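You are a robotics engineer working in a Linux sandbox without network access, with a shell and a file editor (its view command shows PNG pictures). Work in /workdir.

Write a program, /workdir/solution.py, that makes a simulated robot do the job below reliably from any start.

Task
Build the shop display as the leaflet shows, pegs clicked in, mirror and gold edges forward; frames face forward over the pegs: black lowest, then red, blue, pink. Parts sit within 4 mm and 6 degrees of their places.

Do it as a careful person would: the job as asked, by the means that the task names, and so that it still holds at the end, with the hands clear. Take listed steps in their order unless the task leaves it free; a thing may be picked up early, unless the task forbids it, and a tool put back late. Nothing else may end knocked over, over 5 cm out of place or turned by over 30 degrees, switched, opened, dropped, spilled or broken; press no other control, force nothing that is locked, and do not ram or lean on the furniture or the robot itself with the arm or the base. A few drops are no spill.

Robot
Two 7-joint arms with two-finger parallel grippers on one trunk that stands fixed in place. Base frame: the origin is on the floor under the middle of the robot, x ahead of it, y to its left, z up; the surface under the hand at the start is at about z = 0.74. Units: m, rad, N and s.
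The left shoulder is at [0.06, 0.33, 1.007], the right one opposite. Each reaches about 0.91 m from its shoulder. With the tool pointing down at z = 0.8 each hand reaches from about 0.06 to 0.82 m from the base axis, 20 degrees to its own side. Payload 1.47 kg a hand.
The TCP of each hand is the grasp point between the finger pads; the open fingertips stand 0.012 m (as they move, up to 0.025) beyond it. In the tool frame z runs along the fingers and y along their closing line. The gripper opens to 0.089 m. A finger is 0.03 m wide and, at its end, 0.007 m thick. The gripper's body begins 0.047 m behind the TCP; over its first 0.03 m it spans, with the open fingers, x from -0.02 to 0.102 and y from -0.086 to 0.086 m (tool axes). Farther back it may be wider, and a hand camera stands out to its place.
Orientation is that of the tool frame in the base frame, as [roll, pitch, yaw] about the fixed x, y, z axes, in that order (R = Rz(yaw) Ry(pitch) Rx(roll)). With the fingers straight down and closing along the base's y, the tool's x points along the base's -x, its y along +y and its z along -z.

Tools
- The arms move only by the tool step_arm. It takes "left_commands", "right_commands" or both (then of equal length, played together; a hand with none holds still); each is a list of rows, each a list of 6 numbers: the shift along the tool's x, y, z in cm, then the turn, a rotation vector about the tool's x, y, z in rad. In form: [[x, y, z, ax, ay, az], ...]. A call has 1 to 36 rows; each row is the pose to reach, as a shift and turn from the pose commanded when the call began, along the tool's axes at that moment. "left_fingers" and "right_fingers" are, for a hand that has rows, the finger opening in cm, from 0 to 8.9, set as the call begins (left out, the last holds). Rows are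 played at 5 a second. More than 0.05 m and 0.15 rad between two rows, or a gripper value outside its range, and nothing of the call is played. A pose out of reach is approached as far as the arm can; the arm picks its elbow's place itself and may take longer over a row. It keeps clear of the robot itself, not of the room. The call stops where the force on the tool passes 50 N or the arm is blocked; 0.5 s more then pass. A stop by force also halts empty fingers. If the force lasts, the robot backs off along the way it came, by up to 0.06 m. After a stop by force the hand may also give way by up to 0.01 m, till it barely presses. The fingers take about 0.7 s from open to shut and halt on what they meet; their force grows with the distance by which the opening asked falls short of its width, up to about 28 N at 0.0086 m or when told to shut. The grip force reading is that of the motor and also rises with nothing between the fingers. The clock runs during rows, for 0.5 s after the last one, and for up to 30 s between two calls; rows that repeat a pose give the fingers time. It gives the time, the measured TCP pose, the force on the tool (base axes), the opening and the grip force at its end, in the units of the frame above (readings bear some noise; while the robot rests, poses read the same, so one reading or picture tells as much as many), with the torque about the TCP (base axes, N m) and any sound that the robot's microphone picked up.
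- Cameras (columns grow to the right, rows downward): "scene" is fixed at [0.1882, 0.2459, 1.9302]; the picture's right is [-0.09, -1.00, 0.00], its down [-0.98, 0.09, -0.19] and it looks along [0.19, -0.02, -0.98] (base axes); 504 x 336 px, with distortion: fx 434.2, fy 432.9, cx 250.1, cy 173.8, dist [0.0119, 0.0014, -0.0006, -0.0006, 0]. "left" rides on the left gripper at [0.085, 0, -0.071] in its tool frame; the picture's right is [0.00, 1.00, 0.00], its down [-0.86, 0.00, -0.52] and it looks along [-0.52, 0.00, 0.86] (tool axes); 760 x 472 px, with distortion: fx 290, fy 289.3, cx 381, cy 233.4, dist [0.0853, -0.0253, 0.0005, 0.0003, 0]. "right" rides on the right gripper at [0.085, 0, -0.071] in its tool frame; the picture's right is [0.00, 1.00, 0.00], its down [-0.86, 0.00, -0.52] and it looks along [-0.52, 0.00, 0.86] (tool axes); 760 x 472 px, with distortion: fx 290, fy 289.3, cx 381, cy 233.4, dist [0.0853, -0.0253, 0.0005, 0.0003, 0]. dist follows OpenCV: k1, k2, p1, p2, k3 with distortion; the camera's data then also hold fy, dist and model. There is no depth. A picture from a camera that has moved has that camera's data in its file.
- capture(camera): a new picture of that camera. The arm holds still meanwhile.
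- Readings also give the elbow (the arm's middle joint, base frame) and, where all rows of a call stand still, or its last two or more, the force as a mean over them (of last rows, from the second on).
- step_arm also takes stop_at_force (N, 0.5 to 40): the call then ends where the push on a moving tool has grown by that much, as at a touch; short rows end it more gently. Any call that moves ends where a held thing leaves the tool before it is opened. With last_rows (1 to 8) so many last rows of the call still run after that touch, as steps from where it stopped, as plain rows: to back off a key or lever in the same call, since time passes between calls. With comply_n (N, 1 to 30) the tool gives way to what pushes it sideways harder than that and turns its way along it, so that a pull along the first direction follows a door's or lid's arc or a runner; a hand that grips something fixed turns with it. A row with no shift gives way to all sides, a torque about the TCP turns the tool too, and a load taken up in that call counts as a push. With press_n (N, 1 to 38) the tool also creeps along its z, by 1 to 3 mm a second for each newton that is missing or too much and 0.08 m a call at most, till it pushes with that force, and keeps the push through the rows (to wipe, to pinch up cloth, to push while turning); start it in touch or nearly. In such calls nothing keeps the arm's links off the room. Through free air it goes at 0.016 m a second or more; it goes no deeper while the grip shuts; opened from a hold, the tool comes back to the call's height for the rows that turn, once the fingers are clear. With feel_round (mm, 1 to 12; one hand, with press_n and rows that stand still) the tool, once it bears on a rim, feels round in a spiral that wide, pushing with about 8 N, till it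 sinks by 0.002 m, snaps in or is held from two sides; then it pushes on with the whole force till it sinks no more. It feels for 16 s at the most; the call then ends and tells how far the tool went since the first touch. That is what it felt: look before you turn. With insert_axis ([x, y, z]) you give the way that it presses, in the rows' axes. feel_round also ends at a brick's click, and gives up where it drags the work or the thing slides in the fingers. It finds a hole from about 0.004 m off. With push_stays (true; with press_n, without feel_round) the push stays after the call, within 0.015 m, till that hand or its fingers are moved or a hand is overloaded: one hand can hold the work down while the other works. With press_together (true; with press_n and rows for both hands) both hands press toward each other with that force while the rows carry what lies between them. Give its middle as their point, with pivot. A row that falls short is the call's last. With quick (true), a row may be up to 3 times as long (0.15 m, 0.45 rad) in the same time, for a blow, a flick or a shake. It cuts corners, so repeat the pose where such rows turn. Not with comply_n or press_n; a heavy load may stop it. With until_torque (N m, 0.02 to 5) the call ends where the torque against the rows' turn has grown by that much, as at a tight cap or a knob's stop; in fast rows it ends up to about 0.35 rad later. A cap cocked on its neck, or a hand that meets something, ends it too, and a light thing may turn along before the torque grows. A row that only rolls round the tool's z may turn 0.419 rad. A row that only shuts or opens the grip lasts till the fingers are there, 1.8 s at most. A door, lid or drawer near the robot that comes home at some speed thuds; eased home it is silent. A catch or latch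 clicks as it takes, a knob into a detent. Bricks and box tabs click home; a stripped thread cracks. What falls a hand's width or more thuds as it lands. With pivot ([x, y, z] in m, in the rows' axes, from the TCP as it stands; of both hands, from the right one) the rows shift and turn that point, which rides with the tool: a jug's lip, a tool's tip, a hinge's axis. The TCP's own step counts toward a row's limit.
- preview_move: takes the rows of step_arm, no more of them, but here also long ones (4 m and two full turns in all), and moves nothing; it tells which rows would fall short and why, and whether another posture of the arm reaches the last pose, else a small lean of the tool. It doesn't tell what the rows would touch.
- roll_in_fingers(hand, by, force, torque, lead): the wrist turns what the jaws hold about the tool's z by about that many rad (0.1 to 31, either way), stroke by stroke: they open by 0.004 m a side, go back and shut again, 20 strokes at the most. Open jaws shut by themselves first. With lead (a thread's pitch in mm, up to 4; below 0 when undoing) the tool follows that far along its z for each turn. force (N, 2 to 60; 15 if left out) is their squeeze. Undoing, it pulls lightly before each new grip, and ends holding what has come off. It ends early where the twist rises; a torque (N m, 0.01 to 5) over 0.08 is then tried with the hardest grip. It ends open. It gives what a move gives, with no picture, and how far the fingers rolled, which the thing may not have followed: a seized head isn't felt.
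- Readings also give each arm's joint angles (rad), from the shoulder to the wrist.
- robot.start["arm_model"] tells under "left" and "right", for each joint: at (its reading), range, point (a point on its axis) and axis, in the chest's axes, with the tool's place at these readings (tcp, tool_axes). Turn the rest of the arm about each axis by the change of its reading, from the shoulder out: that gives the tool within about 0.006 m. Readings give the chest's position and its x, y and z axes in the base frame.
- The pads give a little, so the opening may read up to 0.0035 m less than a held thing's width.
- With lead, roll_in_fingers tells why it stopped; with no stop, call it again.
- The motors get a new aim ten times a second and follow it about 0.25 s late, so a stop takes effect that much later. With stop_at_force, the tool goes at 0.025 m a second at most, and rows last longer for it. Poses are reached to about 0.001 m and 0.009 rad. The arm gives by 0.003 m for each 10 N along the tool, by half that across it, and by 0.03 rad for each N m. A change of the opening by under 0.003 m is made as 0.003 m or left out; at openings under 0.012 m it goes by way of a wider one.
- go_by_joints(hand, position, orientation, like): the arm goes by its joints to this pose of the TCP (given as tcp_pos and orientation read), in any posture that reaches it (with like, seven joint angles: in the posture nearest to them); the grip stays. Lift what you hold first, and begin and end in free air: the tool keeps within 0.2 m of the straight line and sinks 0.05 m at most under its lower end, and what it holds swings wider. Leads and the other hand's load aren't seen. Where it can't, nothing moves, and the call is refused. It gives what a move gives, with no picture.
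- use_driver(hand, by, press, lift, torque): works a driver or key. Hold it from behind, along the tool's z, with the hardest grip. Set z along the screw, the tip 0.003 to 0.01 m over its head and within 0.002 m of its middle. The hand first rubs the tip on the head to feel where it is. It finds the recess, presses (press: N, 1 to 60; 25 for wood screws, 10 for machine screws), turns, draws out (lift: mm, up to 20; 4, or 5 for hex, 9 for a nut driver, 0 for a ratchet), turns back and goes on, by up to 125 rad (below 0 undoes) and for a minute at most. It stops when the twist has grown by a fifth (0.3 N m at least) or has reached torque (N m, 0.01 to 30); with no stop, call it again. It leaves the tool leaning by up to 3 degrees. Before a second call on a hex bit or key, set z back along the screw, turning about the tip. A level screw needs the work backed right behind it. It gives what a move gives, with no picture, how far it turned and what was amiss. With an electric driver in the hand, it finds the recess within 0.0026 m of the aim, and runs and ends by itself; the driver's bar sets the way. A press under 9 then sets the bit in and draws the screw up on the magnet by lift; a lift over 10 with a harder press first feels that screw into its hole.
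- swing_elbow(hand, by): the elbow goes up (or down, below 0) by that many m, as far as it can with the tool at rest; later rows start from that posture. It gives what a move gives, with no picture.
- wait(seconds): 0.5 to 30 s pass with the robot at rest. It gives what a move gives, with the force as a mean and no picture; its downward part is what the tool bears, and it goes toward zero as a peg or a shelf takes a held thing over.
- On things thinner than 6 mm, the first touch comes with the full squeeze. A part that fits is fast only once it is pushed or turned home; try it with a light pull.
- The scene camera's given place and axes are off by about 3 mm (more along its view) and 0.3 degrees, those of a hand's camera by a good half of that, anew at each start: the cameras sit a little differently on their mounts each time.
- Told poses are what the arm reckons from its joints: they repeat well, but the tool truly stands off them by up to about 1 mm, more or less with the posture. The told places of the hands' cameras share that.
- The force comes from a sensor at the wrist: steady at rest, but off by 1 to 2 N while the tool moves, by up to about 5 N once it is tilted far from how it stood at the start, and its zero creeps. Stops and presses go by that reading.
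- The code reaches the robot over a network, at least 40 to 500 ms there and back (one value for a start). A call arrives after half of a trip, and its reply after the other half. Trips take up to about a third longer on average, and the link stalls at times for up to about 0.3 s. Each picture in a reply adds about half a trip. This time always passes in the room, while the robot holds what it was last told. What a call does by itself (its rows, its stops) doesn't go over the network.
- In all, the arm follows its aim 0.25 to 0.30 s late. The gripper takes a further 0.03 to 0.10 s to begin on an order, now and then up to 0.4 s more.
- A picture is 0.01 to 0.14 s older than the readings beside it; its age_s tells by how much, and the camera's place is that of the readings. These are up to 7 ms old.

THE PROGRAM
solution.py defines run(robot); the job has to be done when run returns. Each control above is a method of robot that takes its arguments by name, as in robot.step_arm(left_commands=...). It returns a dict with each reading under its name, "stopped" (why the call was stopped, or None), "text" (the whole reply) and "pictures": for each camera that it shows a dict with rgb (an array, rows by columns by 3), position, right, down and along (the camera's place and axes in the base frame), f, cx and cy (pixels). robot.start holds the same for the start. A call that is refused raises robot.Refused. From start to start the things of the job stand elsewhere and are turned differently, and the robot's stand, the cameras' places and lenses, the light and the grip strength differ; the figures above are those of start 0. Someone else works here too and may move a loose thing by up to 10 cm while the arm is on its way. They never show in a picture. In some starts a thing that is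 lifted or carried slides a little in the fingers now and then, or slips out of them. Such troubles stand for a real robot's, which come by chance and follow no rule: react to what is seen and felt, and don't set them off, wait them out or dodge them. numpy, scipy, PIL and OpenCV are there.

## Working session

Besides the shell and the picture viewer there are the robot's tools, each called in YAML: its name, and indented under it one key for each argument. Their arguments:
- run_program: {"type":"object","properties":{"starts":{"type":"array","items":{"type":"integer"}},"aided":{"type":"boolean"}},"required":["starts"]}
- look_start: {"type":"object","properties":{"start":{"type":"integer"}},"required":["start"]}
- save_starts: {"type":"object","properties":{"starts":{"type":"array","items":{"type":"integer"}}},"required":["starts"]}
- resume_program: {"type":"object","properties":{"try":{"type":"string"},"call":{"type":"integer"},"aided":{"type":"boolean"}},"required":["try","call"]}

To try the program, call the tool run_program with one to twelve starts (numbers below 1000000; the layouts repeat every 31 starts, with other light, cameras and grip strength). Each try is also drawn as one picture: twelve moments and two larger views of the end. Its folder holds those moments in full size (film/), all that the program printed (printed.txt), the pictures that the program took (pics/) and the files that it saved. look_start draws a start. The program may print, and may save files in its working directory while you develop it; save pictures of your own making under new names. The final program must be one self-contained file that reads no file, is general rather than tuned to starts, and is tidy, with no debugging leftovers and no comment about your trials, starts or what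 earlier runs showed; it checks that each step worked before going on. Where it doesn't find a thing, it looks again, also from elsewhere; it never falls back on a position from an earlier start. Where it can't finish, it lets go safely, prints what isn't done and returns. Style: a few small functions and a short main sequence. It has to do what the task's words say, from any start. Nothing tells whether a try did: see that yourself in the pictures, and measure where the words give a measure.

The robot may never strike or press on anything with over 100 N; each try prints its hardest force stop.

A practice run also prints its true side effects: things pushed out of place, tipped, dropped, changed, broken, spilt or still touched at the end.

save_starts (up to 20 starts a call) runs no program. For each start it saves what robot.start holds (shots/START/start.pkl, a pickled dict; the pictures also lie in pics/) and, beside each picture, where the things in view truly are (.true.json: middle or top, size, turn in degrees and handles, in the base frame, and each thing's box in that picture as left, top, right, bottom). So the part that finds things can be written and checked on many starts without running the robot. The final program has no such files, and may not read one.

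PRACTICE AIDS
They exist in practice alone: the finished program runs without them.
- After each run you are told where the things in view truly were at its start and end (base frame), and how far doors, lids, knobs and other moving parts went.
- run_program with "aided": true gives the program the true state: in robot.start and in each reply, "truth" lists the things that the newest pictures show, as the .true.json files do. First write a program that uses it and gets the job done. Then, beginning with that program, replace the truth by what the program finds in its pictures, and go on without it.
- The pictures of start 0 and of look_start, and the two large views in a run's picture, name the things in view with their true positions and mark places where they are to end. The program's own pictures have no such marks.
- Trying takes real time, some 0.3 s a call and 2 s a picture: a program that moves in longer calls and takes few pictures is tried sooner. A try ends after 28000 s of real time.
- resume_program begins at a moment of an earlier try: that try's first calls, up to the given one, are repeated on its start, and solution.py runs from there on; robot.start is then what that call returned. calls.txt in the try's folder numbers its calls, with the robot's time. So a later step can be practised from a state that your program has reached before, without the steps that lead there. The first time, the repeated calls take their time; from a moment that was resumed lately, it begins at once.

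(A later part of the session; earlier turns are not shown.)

```bash
cd /workdir; cat src/a_geometry.py src/b_vision.py
```

```text
"""Builds the shop display of the leaflet from the parts on the bench.

Every part, rack and gripper is a set of painted boxes. The same boxes serve to find a part in the
pictures, to measure its pose, and to keep the arms clear. Poses are 4 x 4 matrices; shapes are in mm.
"""
import contextlib
import functools
import itertools
import math
from dataclasses import dataclass, field, replace

import cv2
import numpy as np
from scipy.linalg import block_diag
from scipy.spatial.transform import Rotation

MM = 0.001
TABLE = 0.74
X, Y, Z = np.eye(3)
RANDOM = np.random.default_rng(0)


# ---------------------------------------------------------------- poses and boxes

def pose(at=(0, 0, 0), turn=(0, 0, 0)):
    at, turn = np.broadcast_arrays(np.array(at, float), np.array(turn, float))
    result = np.zeros(at.shape[:-1] + (4, 4))
    result[..., :3, :3] = Rotation.from_rotvec(turn.reshape(-1, 3).copy()).as_matrix().reshape(at.shape + (3,))
    result[..., :3, 3], result[..., 3, 3] = at, 1
    return result


def pose_of(x, y, z, at):
    result = np.eye(4)
    result[:3] = np.transpose([x, y, z, at])
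    return result


def turn_about(point, turn):
    return pose(point) @ pose(turn=turn) @ pose(-np.asarray(point))


def turn_of(poses):
    return Rotation.from_matrix(poses[..., :3, :3]).as_rotvec()


def place(poses, points):
    """Points of a body in the outer frame, for one pose or many."""
    if np.ndim(points) == 1:
        return poses[..., :3, :3] @ points + poses[..., :3, 3]
    return points @ poses[..., :3, :3].swapaxes(-1, -2) + poses[..., None, :3, 3]


def length(vectors):
    return np.linalg.norm(vectors, axis=-1)


def unit(vectors):
    return vectors / (length(vectors)[..., None] + 1e-12)


inverse = np.linalg.inv
BOX = np.dtype([('pose', float, (4, 4)), ('half', float, 3), ('paint', 'U8')])
SIGNS = np.array(list(itertools.product((-1, 1), repeat=3)))


def box(paint, *spans):
    """A box from its spans along x, y and z; a single number stands for a span about zero."""
    ends = np.array([span if np.ndim(span) else (-span, span) for span in spans]) * MM
    return np.array([(pose(ends.mean(1)), np.ptp(ends, axis=1) / 2, paint)], BOX)


def wire(paint, points, deep, wide):
    """Bars from point to point, so deep along y and so wide across."""
    bars = []
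    for a, b in zip(np.array(points[:-1]), np.array(points[1:])):
        along = unit(b - a)
        across = unit(np.cross(along, Y))
        bars.append((pose_of(along, np.cross(across, along), across, (a + b) / 2 * MM),
                     np.array([length(b - a), deep, wide]) / 2 * MM, paint))
    return np.array(bars, BOX)


def cylinder(paint, radius, span, sides=8):
    half = math.pi / sides
    slab = box(paint, radius * math.cos(half), radius * math.sin(half), span)
    return moved(slab, pose(turn=np.outer(np.arange(sides // 2) * 2 * half, Z))).ravel()


def moved(boxes, poses):
    placed = poses[..., None, :, :] @ boxes['pose']
    result = np.broadcast_to(boxes, placed.shape[:-2]).copy()
    result['pose'] = placed
    return result


def joined(groups):
    return np.concatenate([np.zeros(0, BOX), *groups])


def corners(boxes):
    return place(boxes['pose'], SIGNS * boxes['half'][..., None, :])


def cast(origin, rays, boxes):
    """For each ray: how far along it the first box is met, which box that is, and its normal there."""
    axes, half = boxes['pose'][:, :3, :3], boxes['half'].T[..., None].astype('f4')
    start = np.einsum('mi,mij->jm', origin - boxes['pose'][:, :3, 3], axes)[..., None].astype('f4')
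    ways = (axes.transpose(2, 0, 1) @ rays.T + 1e-9).astype('f4')
    middle, spread = -start / ways, half / np.abs(ways)
    enters, leaves = middle - spread, (middle + spread).min(0)
    enter = enters.max(0)
    enter[(enter > leaves) | (enter < 0)] = np.inf
    first, each = enter.argmin(0), np.arange(len(rays))
    normals = axes[first, :, enters[:, first, each].argmax(0)]
    return enter[first, each], first, -normals * np.sign((normals * rays).sum(1))[:, None]


def separation(a, b):
    """For pairs of boxes: the widest gap between them along any of their axes, or across two of them."""
    u, v = (np.ascontiguousarray(boxes['pose'][:, :3].transpose(2, 1, 0), 'f4') for boxes in (a, b))
    crossed = np.cross(u[:3, None], v[None, :3], axis=2).reshape(9, 3, -1)
    lines = np.concatenate([u[:3], v[:3], crossed])
    spans = np.concatenate([u[:3] * a['half'].T[:, None], v[:3] * b['half'].T[:, None], u[3:] - v[3:]], dtype='f4')
    along, sizes = np.abs(np.einsum('lin,sin->sln', lines, spans)), np.linalg.norm(lines, axis=1)
    return ((along[6] - along[:6].sum(0) - 1e-7) / (sizes + 1e-6)).max(0)


def clearance(bodies, obstacles, enough=0.03):
    """For each row of boxes, its gap to the obstacles (below zero where they overlap)."""
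    flat, gaps = bodies.ravel(), np.full(bodies.size, float(enough))
    points, radii = flat['pose'][:, :, 3].T.astype('f4', order='C'), length(flat['half']).astype('f4')
    near = [np.flatnonzero((np.abs(to_local @ points) - half).max(0) < radii + enough) for to_local, half in
            zip(inverse(obstacles['pose'])[:, :3].astype('f4'), obstacles['half'][..., None].astype('f4'))]
    own, other = np.concatenate([np.zeros(0, int), *near]), np.repeat(np.arange(len(near)), [len(each) for each in near])
    for first in range(0, len(own), 2000):
        pairs = slice(first, first + 2000)
        np.minimum.at(gaps, own[pairs], separation(flat[own[pairs]], obstacles[other[pairs]]))
    return gaps.reshape(bodies.shape).min(-1)


class Shape:
    """Boxes, with points along their edges that the pictures are compared with."""

    def __init__(self, *groups):
        self.boxes = joined(groups)
        self.corners = corners(self.boxes).reshape(-1, 3)
        self.centre = (self.corners.min(0) + self.corners.max(0)) / 2
        self.size = length(np.ptp(self.corners, axis=0))
        edges = []
        for frame, half, paint in self.boxes:
            for axis in np.flatnonzero(half > 1.9 * MM):
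                count = math.ceil(math.sqrt(half[axis] / self.size * 250))
                along = np.outer((np.arange(count) + 0.5) / count * 2 - 1, frame[:3, axis] * half[axis])
                for signs in SIGNS[SIGNS[:, axis] > 0] * (np.arange(3) != axis):
                    inward = -frame[:3, :3] @ (signs * np.minimum(half, self.size / 30))
                    edges += [(point, frame[:3, axis], frame[:3, :3] @ signs, inward, paint)
                              for point in place(frame, signs * half) + along]
        edges = np.array(edges, [(name, float, 3) for name in ('at', 'along', 'out', 'in')] + [('paint', 'U8')])
        local = place(inverse(self.boxes['pose']), edges['at'] + 0.2 * MM * edges['out'])
        self.edges = RANDOM.permutation(edges[~(np.abs(local) < self.boxes['half'][:, None]).all(2).any(0)])


# ---------------------------------------------------------------- the parts
# Axes as in the finished display: x to the viewer's right, y to the back, z up, from the middle of the foot.

def side_panel():
    treads = [box('navy', 2.5, (50 * k - 111, 50 * k - 61), (0, 34 + 28 * k)) for k in range(4)]
    tabs = [box('navy', 2.5, (50 * k - 96, 50 * k - 76), (34 + 28 * k, 39 + 28 * k)) for k in range(4)]
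    prongs = [box('navy', 2.5, span, (116, 150)) for span in ((89, 97.5), (102.5, 111))]
    return Shape(*treads, *tabs, box('navy', 2.5, (89, 111), (0, 116)), *prongs)


def spectacles(paint):
    angles = np.linspace(0, 2 * math.pi, 13)
    rim = np.c_[34.4 + 25.1 * np.cos(angles), -1.4 + 1.9 * np.cos(angles), 23.3 + 21.6 * np.sin(angles)]
    front = ((rim, 2.5), ([(0, -4.2, 34.8), (10, -3.1, 32.1)], 2.9), ([(57, 0.4, 31.4), (68, 3.6, 31.4)], 4.3))
    inner = [(-66, 6.2, 32.4), (15.9, 6.4, 32.3), (32, 6.6, 25.3), (55.7, 6.4, 2)]
    outer = [(66, 6.2, 32.4), (-15.7, 17.8, 32.3), (-31, 20.1, 25.3), (-54.6, 23.3, 2)]
    return Shape(*(wire(paint, np.multiply(points, (side, 1, 1)), 3.6, wide) for side in (-1, 1) for points, wide in front),
                 wire(paint, inner, 2, 3.8), wire(paint, outer, 2, 3.8))


PLINTH = Shape(box('wood', 98, 128, (0, 17.5)), box('shade', 50.3, (-118.3, -113.7), (17.5, 17.6)),
               *(box('shade', (x - 2.8, x + 2.8), (-102.3, 120.3), (17.5, 17.6)) for x in (-78, 78)),
               *(box('wood', span, 128, (17.5, 20)) for span in ((-98, -90), (90, 98))),
               *(box('wood', 98, span, (17.5, 20)) for span in ((-128, -124), (124, 128))))
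PANEL = side_panel()
SHELF = Shape(box('white', 90, (-20, 24), (0, 5)), box('gold', 90, (-24, -20), (0, 5)),
              box('shade', 2.7, (-13.7, -8.3), (-0.1, 5.1)),
              *(box('shade', (x - 2.9, x + 2.9), 10.4, (-0.1, 5.1)) for x in (-78, 78)))
PEG = Shape(cylinder('gold', 3, (0, 5)), cylinder('gold', 6.5, (5, 17), 12), cylinder('gold', 5, (16.8, 20.8)))
MIRROR = Shape(box('white', 90, 2, (0, 100)), box('white', 30, 2, (100, 112)), box('glass', 71, (-2.1, -2), (16, 94)))
HEADER = Shape(box('teal', 75, 6, (0, 40)))
PLATE = Shape(box('red', 50, 2, (0, 34)))
FRAMES = {paint: spectacles(paint) for paint in ('black', 'red', 'blue', 'pink')}

TOP = box('table', (-300, 1500), 1500, (0, TABLE / MM))
RAILS = Shape(*(box('grey', (x - 6, x + 6), 150, (0, 12)) for x in (-50, 50)))
PANEL_RACK = Shape(box('grey', 37, 120, (0, 17)))
MIRROR_RACK = Shape(box('grey', (-200, 100), (-87, 13), (0, 17)))
DISH = Shape(box('purple', 25, 25, (0, 15)))
CARTON = Shape(box('card', 80, 55, (0, 90)))
LEAFLET = Shape(moved(box('white', 212, (0, 4), (0, 300)), pose(turn=-0.496 * X)))


def tip_of(opening):
    """How far the fingertips stand beyond the TCP."""
    return -0.0305 + math.sqrt(0.055 ** 2 - (opening / 2 - 0.009) ** 2)


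def fingers(opening, pieces=((14.8, 7.5, 17.5, 0), (14.8, 8.5, 38, 17.5))):
    """Pairs of boxes, each so wide, so thick from the pad outward, and from so far to so far behind the tip."""
    tip, pad = tip_of(opening) / MM, opening / 2 / MM
    return joined(box('black', wide, sorted((side * pad, side * (pad + thick))), (tip - far, tip - near))
                  for wide, thick, far, near in pieces for side in (-1, 1))


def gripper(opening):
    """Fingers, knuckles, body and camera in the tool frame."""
    knuckles = (7.5, 55 - 0.11 * opening / MM, 107, 62)
    return joined([fingers(opening, ((14.8, 7.5, 38, 0), (10, 15, 38, 12), (15, 23, 54, 38), (15, 33, 72, 54), knuckles)),
                   box('white', (-22, 28), 52, (-85, -47)), box('white', (-55, 38), 50, (-160, -85)),
                   box('black', (28, 105), 17, (-110, -58))])


# ---------------------------------------------------------------- seeing

ANY = (-9, -9, 369, 369)
PAINTS = {  # Ranges of hue (degrees), saturation and brightness: from, wholly from, wholly to, to.
    'table': [((125, 140, 158, 167), (0.15, 0.27, 0.6, 0.7), (0.15, 0.25, 2, 2))],
    'teal': [((161, 170, 190, 198), (0.2, 0.33, 2, 2), (0.06, 0.14, 2, 2)),
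             ((152, 160, 190, 198), (0.56, 0.68, 2, 2), (0.06, 0.14, 2, 2))],
    'navy': [((180, 200, 242, 255), (0.1, 0.2, 2, 2), (0.02, 0.08, 0.68, 0.8))],
    'blue': [((175, 212, 245, 258), (0.28, 0.45, 2, 2), (0.12, 0.22, 2, 2))],
    'red': [((-16, -8, 12, 26), (0.25, 0.52, 2, 2), (0.15, 0.28, 2, 2))],
    'pink': [((-40, -25, 8, 25), (0.06, 0.17, 0.42, 0.55), (0.36, 0.52, 2, 2))],
    'gold': [((36, 42, 65, 95), (0.28, 0.45, 2, 2), (0.14, 0.26, 2, 2)),
             ((28, 34, 65, 95), (0.58, 0.7, 2, 2), (0.14, 0.26, 2, 2)),
             ((28, 36, 105, 122), (0.5, 0.62, 2, 2), (0.05, 0.1, 0.33, 0.45))],
    'wood': [((18, 25, 41, 48), (0.2, 0.3, 0.8, 2), (0.12, 0.3, 2, 2))],
    'card': [((18, 25, 56, 66), (0.25, 0.36, 2, 2), (0.12, 0.24, 2, 2))],
    'purple': [((250, 265, 300, 315), (0.25, 0.4, 2, 2), (0.06, 0.14, 2, 2))],
    'white': [(ANY, (-1, -1, 0.17, 0.27), (0.5, 0.72, 2, 2))],
    'grey': [(ANY, (-1, -1, 0.16, 0.28), (-1, -1, 0.7, 0.85))],
    'black': [(ANY, (-1, -1, 0.36, 0.52), (-1, -1, 0.17, 0.42))],
    'shade': [(ANY, (-1, -1, 2, 2), (-1, -1, 0.35, 0.7))],
    'glass': [(ANY, (-1, -1, 2, 2), (-1, -1, 0.5, 0.7))]}


class View:
    """A picture freed of its distortion, with the pose of its camera and the robot's boxes at that time."""

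    def __init__(self, picture, camera, robot_boxes, gain):
        self.camera, self.robot_boxes, self.gain, self.known = camera, robot_boxes, gain, {}
        self.focal, self.middle = np.array([picture['f'], picture['fy']]), np.array([picture['cx'], picture['cy']]) - 0.5
        self.lens = np.r_[np.c_[np.diag(self.focal), self.middle], [Z]]
        whole = np.dstack([picture['rgb'], np.full(picture['rgb'].shape[:2], 255)]).astype(np.uint8)
        flat = cv2.undistort(whole, self.lens, np.array(picture['dist'], float))
        self.rgb, self.valid = cv2.GaussianBlur(flat[..., :3], (0, 0), 0.5), (flat[..., 3] == 255).astype(np.uint8)
        self.hsv = cv2.cvtColor(self.rgb, cv2.COLOR_RGB2HSV_FULL)

    def project(self, points):
        local = (points - self.camera[:3, 3]) @ self.camera[:3, :3]
        return local[..., :2] / np.maximum(local[..., 2:], 0.005) * self.focal + self.middle, local[..., 2]

    def rays(self, pixels):
        return np.c_[(pixels - self.middle) / self.focal, np.ones(len(pixels))] @ self.camera[:3, :3].T

    def likeness(self, paint):
        """How much each pixel looks like this paint, from 0 to 255."""
        if paint not in self.known:
            level, ramp, layers = np.arange(256) / 256, (0, 255, 255, 0), []
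            for hue, saturation, brightness in PAINTS[paint]:
                table = np.dstack([np.interp((level * 360 - hue[0]) % 360 + hue[0] + 1e-6, hue, ramp),
                                   np.interp(level, saturation, ramp), np.interp(level * self.gain, brightness, ramp)])
                h, s, v = cv2.split(cv2.LUT(self.hsv, table.astype(np.uint8)))
                layers.append(np.minimum(np.minimum(h, s), v))
            self.known[paint] = np.max(layers, 0) * self.valid
        return self.known[paint]

    def cover(self, boxes, shown=True):
        """The pixels of these boxes, or of those that are to be shown as far as higher ones leave them in sight."""
        mask, points = np.zeros_like(self.valid), corners(boxes)
        (pixels, depths), shown = self.project(points), np.broadcast_to(shown, len(boxes))
        for k in np.argsort(points[..., 2].max(1)):
            if depths[k].max() > 0.005:
                cv2.fillConvexPoly(mask, cv2.convexHull(np.rint(pixels[k]).astype(np.int32)), int(shown[k]))
        return grown(mask, 2)

    def shadows(self, others):
        """The pixels that may be dark without showing a thin black thing: wide dark patches and the walls of other things."""
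        rows, columns = np.mgrid[2:self.valid.shape[0]:4, 2:self.valid.shape[1]:4]
        boxes = others[(others['paint'] != 'white') & (others['half'].max(1) > 0.04)]
        far, _, normals = cast(self.camera[:3, 3], self.rays(np.c_[columns.ravel(), rows.ravel()]), joined([TOP, boxes]))
        walls = cv2.resize(np.uint8(255 * (np.isfinite(far) & (normals[:, 2] < 0.5))).reshape(rows.shape), self.valid.shape[::-1])
< truncated lines 297-300 >
...."""
        told = np.maximum(self.cover(self.robot_boxes) * 255, self.shadows(others) if 'black' in paints else 0)
        for paint in set(others['paint']):
            shown = others['paint'] == paint
            told = np.maximum(told, (self.cover(others, shown) if paint == 'wood' else self.cover(others[shown])) * self.likeness(paint))
        return np.array([cv2.subtract(self.likeness(paint), grown(told, 1)) for paint in paints])


def grown(image, pixels):
    return cv2.dilate(image, np.ones((2 * pixels + 1,) * 2, np.uint8))


def sample(image, pixels):
    return cv2.remap(image, pixels.astype('f4'), None, cv2.INTER_LINEAR) if len(pixels) else np.zeros(pixels.shape[:2])


@dataclass
class Play:
    """How far a thing may be off: within a plane (shift, turn) and out of it (lift, tilt)."""
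    shift: float
    turn: float
    lift: float = 1 * MM
    tilt: float = 0.004
    normal: np.ndarray = field(default_factory=Z.copy)

    def spread(self):
        along, zero = np.outer(self.normal, self.normal), np.zeros((3, 3))
        across = np.eye(3) - along
        return np.block([[self.shift * across + self.lift * along, zero], [zero, self.turn * along + self.tilt * across]])


def nudged(poses, pivot, steps):
    centre = place(poses, pivot)
    return pose(centre + steps[..., :3], steps[..., 3:]) @ pose(-centre) @ poses


class Search:
    """Finds poses that put a shape's paints inside its edges, and not outside them."""

    def __init__(self, shape, views, others):
        edges = shape.edges[shape.edges['paint'] != 'glass'][:200]
        paints, self.paint = np.unique(edges['paint'], return_inverse=True)
        self.shape, self.views, self.main = shape, views, np.bincount(self.paint).argmax()
        self.points = np.stack([edges['at'] + edges['in'], edges['at'] + edges['out'] * max(2.5 * MM, shape.size / 40)], 1)
        self.sharp = [view.evidence(paints, others) for view in views]
        self.soft = [np.array([cv2.blur(layer, (5, 5)) for layer in layers]) for layers in self.sharp]

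    def score(self, poses, images, count):
        points = self.points[:count].reshape(-1, 3)
        points, total = np.c_[points, np.ones(len(points))].T.astype('f4'), 0
        weights = np.tile(np.float32([1, -0.7]), points.shape[1] // 2)
        for view, layers in zip(self.views, images):
            rows = (view.lens @ inverse(view.camera)[:3] @ poses).astype('f4').swapaxes(0, 1)
            u, v, depth = rows @ points
            depth = np.maximum(depth, 0.005)
            v = np.clip(v / depth, 0, layers.shape[1] - 1) + np.repeat(self.paint[:count], 2).astype('f4') * layers.shape[1]
            total = total + cv2.remap(np.concatenate(layers), u / depth, v, cv2.INTER_NEAREST) @ weights
        return total

    def on_paint(self, view, layers, heights):
        """Points at these heights that a view shows in the shape's main paint."""
        pixels, eye = np.argwhere(layers[self.main] > 100)[:, ::-1], view.camera[:3, 3]
        rays = view.rays(RANDOM.choice(pixels if len(pixels) else [(0, 0)], len(heights)))
        return eye + rays * ((heights - eye[2]) / np.minimum(rays[:, 2], -0.01))[:, None]

    def own_points(self, poses):
        return place(poses, RANDOM.choice(self.points[self.paint == self.main, :1], len(poses)))[:, 0]

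    def guesses(self, resting, inside):
        """Poses like the resting ones, turned any way, with a point of the shape on a pixel of its paint."""
        count, found = 24000 // len(self.views), [resting[:1]]
        for view, layers in zip(self.views, self.sharp):
            poses = pose(turn=np.outer(RANDOM.uniform(0, 2 * math.pi, count), Z)) @ RANDOM.choice(resting, count)
            own = self.own_points(poses)
            poses[:, :3, 3] += self.on_paint(view, layers, own[:, 2]) - own
            found.append(poses[inside(place(poses, self.shape.centre))])
        return np.concatenate(found)

    def tumbles(self, inside):
        """Poses turned anyhow and at any height, with a point of the shape where several views show its paint."""
        heights = TABLE + 0.25 * RANDOM.random(80000 // len(self.views)) ** 2
        points = np.concatenate([self.on_paint(view, layers, heights) for view, layers in zip(self.views, self.sharp)])
        votes = sum(sample(layers[self.main], view.project(points.reshape(-1, 100, 3))[0]).ravel() / 255
                    for view, layers in zip(self.views, self.soft))
        points = points[np.argsort(RANDOM.random(len(points)) * 0.6 - votes)[:8000]]
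        points = np.r_[points[:1], points[inside(points)]]
        poses = pose(turn=Rotation.from_quat(RANDOM.normal(size=(30000, 4))).as_rotvec())
        poses[:, :3, 3] = RANDOM.choice(points, len(poses)) - self.own_points(poses)
        lowest = place(poses, self.points[:40, 0])[..., 2].min(1)
        return np.r_[poses[:1], poses[(lowest > TABLE - 5 * MM) & inside(place(poses, self.shape.centre))]]

    def distinct(self, poses, scores, count):
        """The best poses, leaving out those that are nearly the same as a better one."""
        marks, left, picked = place(poses, self.points[:12, 0]), np.argsort(-scores), []
        while len(left) and len(picked) < count:
            picked.append(left[0])
            left = left[length(marks[left] - marks[left[0]]).max(1) > max(5 * MM, self.shape.size / 25)]
        return poses[picked]

    def climb(self, poses, play, keep):
        """The best poses reached from these by ever smaller random steps, best first."""
        poses = poses[np.argsort(-self.score(poses, self.soft, 24))[:2500]]
        poses = self.distinct(poses, self.score(poses, self.soft, 80), keep)
        for stage in range(10):
            steps = RANDOM.normal(size=(len(poses), 24 + 4 * stage, 6)) @ play.spread() * 0.72 ** stage
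            steps *= RANDOM.random(steps.shape[:2])[..., None] * (np.arange(steps.shape[1]) > 0)[:, None]
            tries = nudged(poses[:, None], self.shape.centre, steps)
            scores = self.score(tries.reshape(-1, 4, 4), self.soft if stage < 6 else self.sharp, 80 + 13 * stage)
            scores = scores.reshape(len(poses), -1)
            poses = self.distinct(tries[np.arange(len(poses)), scores.argmax(1)], scores.max(1), max(3, len(poses) * 0.72))
        return poses


class Outline:
    """The edges of a shape that show in a view, and what lies on their two sides."""

    def __init__(self, view, shape, where, others):
        edges = shape.edges[:800]
        pixels, depth = view.project(place(where, edges['at']))
        along, out = (view.project(place(where, edges['at'] + 1e-4 * edges[way]))[0] - pixels for way in ('along', 'out'))
        normals = unit(along[:, ::-1] * (1, -1))
        normals *= np.where((normals * out).sum(1) < 0, -1, 1)[:, None]
        keep = (depth > 0.03) & (length(along) * depth > 0.006)
        keep &= sample(view.valid, pixels[:, None] + normals[:, None] * [[-4], [4]]).min(1) > 0
        others = joined([others, view.robot_boxes])
        spots = view.project(corners(others))[0]
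        near = (spots.max(1) > pixels.min(0) - 2).all(1) & (spots.min(1) < pixels.max(0) + 2).all(1)
        boxes, eye = joined([moved(shape.boxes, where), others[near]]), view.camera[:3, 3]
        keep[keep] = cast(eye, view.rays(pixels[keep]), boxes)[0] > depth[keep] - 0.8 * MM
        pixels, normals, depth = pixels[keep], normals[keep], depth[keep]
        paint, own, upness, hidden = [], [], [], False
        for side in (-1.2, 1.2):
            far, which, normal = cast(eye, view.rays(pixels + side * normals), boxes)
            paint.append(np.where(np.isinf(far), 'table', boxes['paint'][which]))
            own.append(np.isfinite(far) & (which < len(shape.boxes)))
            upness.append(np.where(np.isinf(far), 1, normal[:, 2]))
            hidden = hidden | (~own[-1] & (far < depth - 2 * MM))
        same, step = paint[0] == paint[1], upness[0] - upness[1]
        shows = own[0] & ~hidden & (~same | (np.abs(step) > 0.6))
        self.view, self.at, self.normals = view, edges['at'][keep][shows], normals[shows]
        self.inner, self.outer = paint[0][shows], np.where(own[1], paint[1], '')[shows]
        self.crease = (same * np.sign(step))[shows, None]

    def measure(self, where, reach):
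        """For each edge point: the pixel where the edge is seen, and how clearly."""
        view, offsets = self.view, np.arange(-2 * reach - 3, 2 * reach + 4) / 2
        pixels = view.project(place(where, self.at))[0]
        lines = pixels[:, None] + self.normals[:, None] * offsets[:, None]
        colours = sample(view.rgb, lines).astype(float)
        slope = length(colours[:, 4:-2] - colours[:, 2:-4])
        darkens = np.sign(colours[:, :-6].sum(2) - colours[:, 6:].sum(2))
        fits = np.zeros_like(slope)
        for paint in set(self.inner) | set(self.outer) - {''}:
            like = sample(view.likeness(paint), lines) / 255
            before, after = like[:, :-6], like[:, 6:]
            inner = np.where(self.crease, (darkens == self.crease) * np.minimum(before, after) * 0.6, before - after)
            fits = np.maximum(fits, (self.inner == paint)[:, None] * inner)
            fits = np.maximum(fits, (self.outer == paint)[:, None] * (self.crease == 0) * (after - before))
        offsets = offsets[3:-3]
        best = (np.sqrt(slope) * fits * np.exp(-(offsets / reach) ** 2)).argmax(1)
        centre, each = offsets[best], np.arange(len(best))
        for _ in range(3):
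            weights = slope ** 2 * np.exp(-(offsets - centre[:, None]) ** 2 / 1.5) + 1e-9
            centre = weights @ offsets / weights.sum(1)
        clear = np.minimum(1, 2.5 * fits[each, best]) * np.clip(slope[each, best] / 6 - 0.5, 0, 1)
        return pixels + self.normals * centre[:, None], clear

    def errors(self, where, seen, pivot):
        """How far the seen edges are from the shape's, and how that changes with a small step of the shape."""
        view, points = self.view, place(where, self.at)
        pixels, depth = view.project(points)
        by_shift = np.c_[self.normals * view.focal, -(self.normals * (pixels - view.middle)).sum(1)] / depth[:, None]
        by_shift = by_shift @ view.camera[:3, :3].T
        return ((seen - pixels) * self.normals).sum(1), np.c_[by_shift, np.cross(points - place(where, pivot), by_shift)]


@dataclass
class Fit:
    pose: np.ndarray
    matched: float = 0.0
    expected: int = 0

    @property
    def share(self):
        return self.matched / (self.expected + 4)

    @property
    def worth(self):
        return self.share * self.matched


def fit(shape, views, others, start, play, guess=None, pivot=None):
    """Lays the shape's edges on those in the views, keeping within the play about the guess.

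    Blur moves all edges in or out a little. That swell is found along with the pose, lest it be taken for distance.
    """
    where, guess, swell = start, start if guess is None else guess, 0
    pivot, stiffness = shape.centre if pivot is None else pivot, block_diag(inverse(play.spread() @ play.spread()), 1 / 0.4 ** 2)
    for stage, reach in enumerate((7, 4, 3, 3)):
        if stage % 2 == 0:
            outlines = [o for o in (Outline(view, shape, where, others) for view in views) if len(o.at) > 3]
        if not outlines:
            return Fit(start)
        seen, clear = zip(*(o.measure(where, reach) for o in outlines))
        clear = np.concatenate(clear)
        for scale in np.geomspace(reach * 0.7, reach * 0.3, 4):
            errors, slopes = map(np.concatenate, zip(*(o.errors(where, s, pivot) for o, s in zip(outlines, seen))))
            errors, slopes = errors - swell, np.c_[slopes, np.ones(len(slopes))]
            weights = clear / (1 + (errors / scale) ** 2) ** 2
            weights *= 1.5 * min(1, 60 / (weights.sum() + 1e-9))
            off = np.r_[place(where, pivot) - place(guess, pivot), turn_of(where @ inverse(guess)), swell]
            step = np.linalg.solve(slopes.T * weights @ slopes + stiffness, slopes.T @ (weights * errors) - stiffness @ off)
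            where, swell = nudged(where, pivot, step[:6]), np.clip(swell + step[6], -1, 1)
    return Fit(where, (clear * np.exp(-(errors / 1.5) ** 2)).sum(), len(clear))


def calibrated(mount, views, opening):
    """The camera's true pose on its hand, from where the open fingers show in views taken in the tool frame."""
    shape, play = Shape(fingers(opening)), Play(1.8 * MM, 0.002, 1.8 * MM, 0.002)
    found = Fit(np.eye(4))
    for _ in range(2):
        found = fit(shape, views, gripper(opening)[4:10], found.pose, play, np.eye(4), mount[:3, 3])
    return inverse(found.pose) @ mount if found.share > 0.5 else mount


def best_fit(shape, views, others, starts, play):
    return max((fit(shape, views, others, start, play) for start in starts), key=lambda found: found.worth)


def turned_round(shape, where):
    """The pose that is most easily taken for this one."""
    return where @ turn_about(shape.centre, math.pi * (X if shape is PEG else Z))


def refit(shape, views, others, starts, play, roam):
    """The fit at the first of these poses, unless one within the roaming play of any of them is clearly better."""
    near = fit(shape, views, others, starts[0], play)
    steps = RANDOM.normal(size=(300, len(starts), 6)) @ roam.spread()
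    poses = Search(shape, views, others).climb(nudged(np.array(starts), shape.centre, steps).reshape(-1, 4, 4), roam, 12)
    far = best_fit(shape, views, others, poses[:2], play)
    return far if far.worth > 1.15 * near.worth + 20 * shape.size else near


def find(shape, views, others, resting, play, inside):
    """Looks for a shape wherever its centre is inside, in poses like the resting ones or, with none given, in any."""
    search = Search(shape, views, others)
    poses = search.tumbles(inside) if resting is None else search.guesses(resting, inside)
    poses = search.climb(poses, replace(play, shift=shape.size / 4, turn=0.6), 48)
    return best_fit(shape, views, others, [*poses[:3], turned_round(shape, poses[0])], play)


def bench_outline(views):
    """The corners of the green top, from where the views show it."""
    xs, ys = np.meshgrid(np.arange(0.1, 1.2, 0.005), np.arange(-0.7, 1.1, 0.005))
    cells = np.dstack([xs, ys, np.full_like(xs, TABLE)])
    green = np.any([sample(view.likeness('table') * (view.hsv[..., 1] > 80), view.project(cells)[0]) > 128 for view in views], 0)
    pieces = cv2.connectedComponents(cv2.erode(green.astype(np.uint8), np.ones((3, 3), np.uint8)))[1]
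    largest = np.bincount(pieces[pieces > 0]).argmax()
    return cv2.convexHull(cells[pieces == largest][:, :2].astype('f4'))[:, 0]


def within(outline, points):
    """How far the points lie inside a convex outline."""
    inward = unit((np.roll(outline, -1, 0) - outline)[:, ::-1] * (-1, 1))
    return (points[..., :2] @ inward.T - (outline * inward).sum(1)).min(-1)
```

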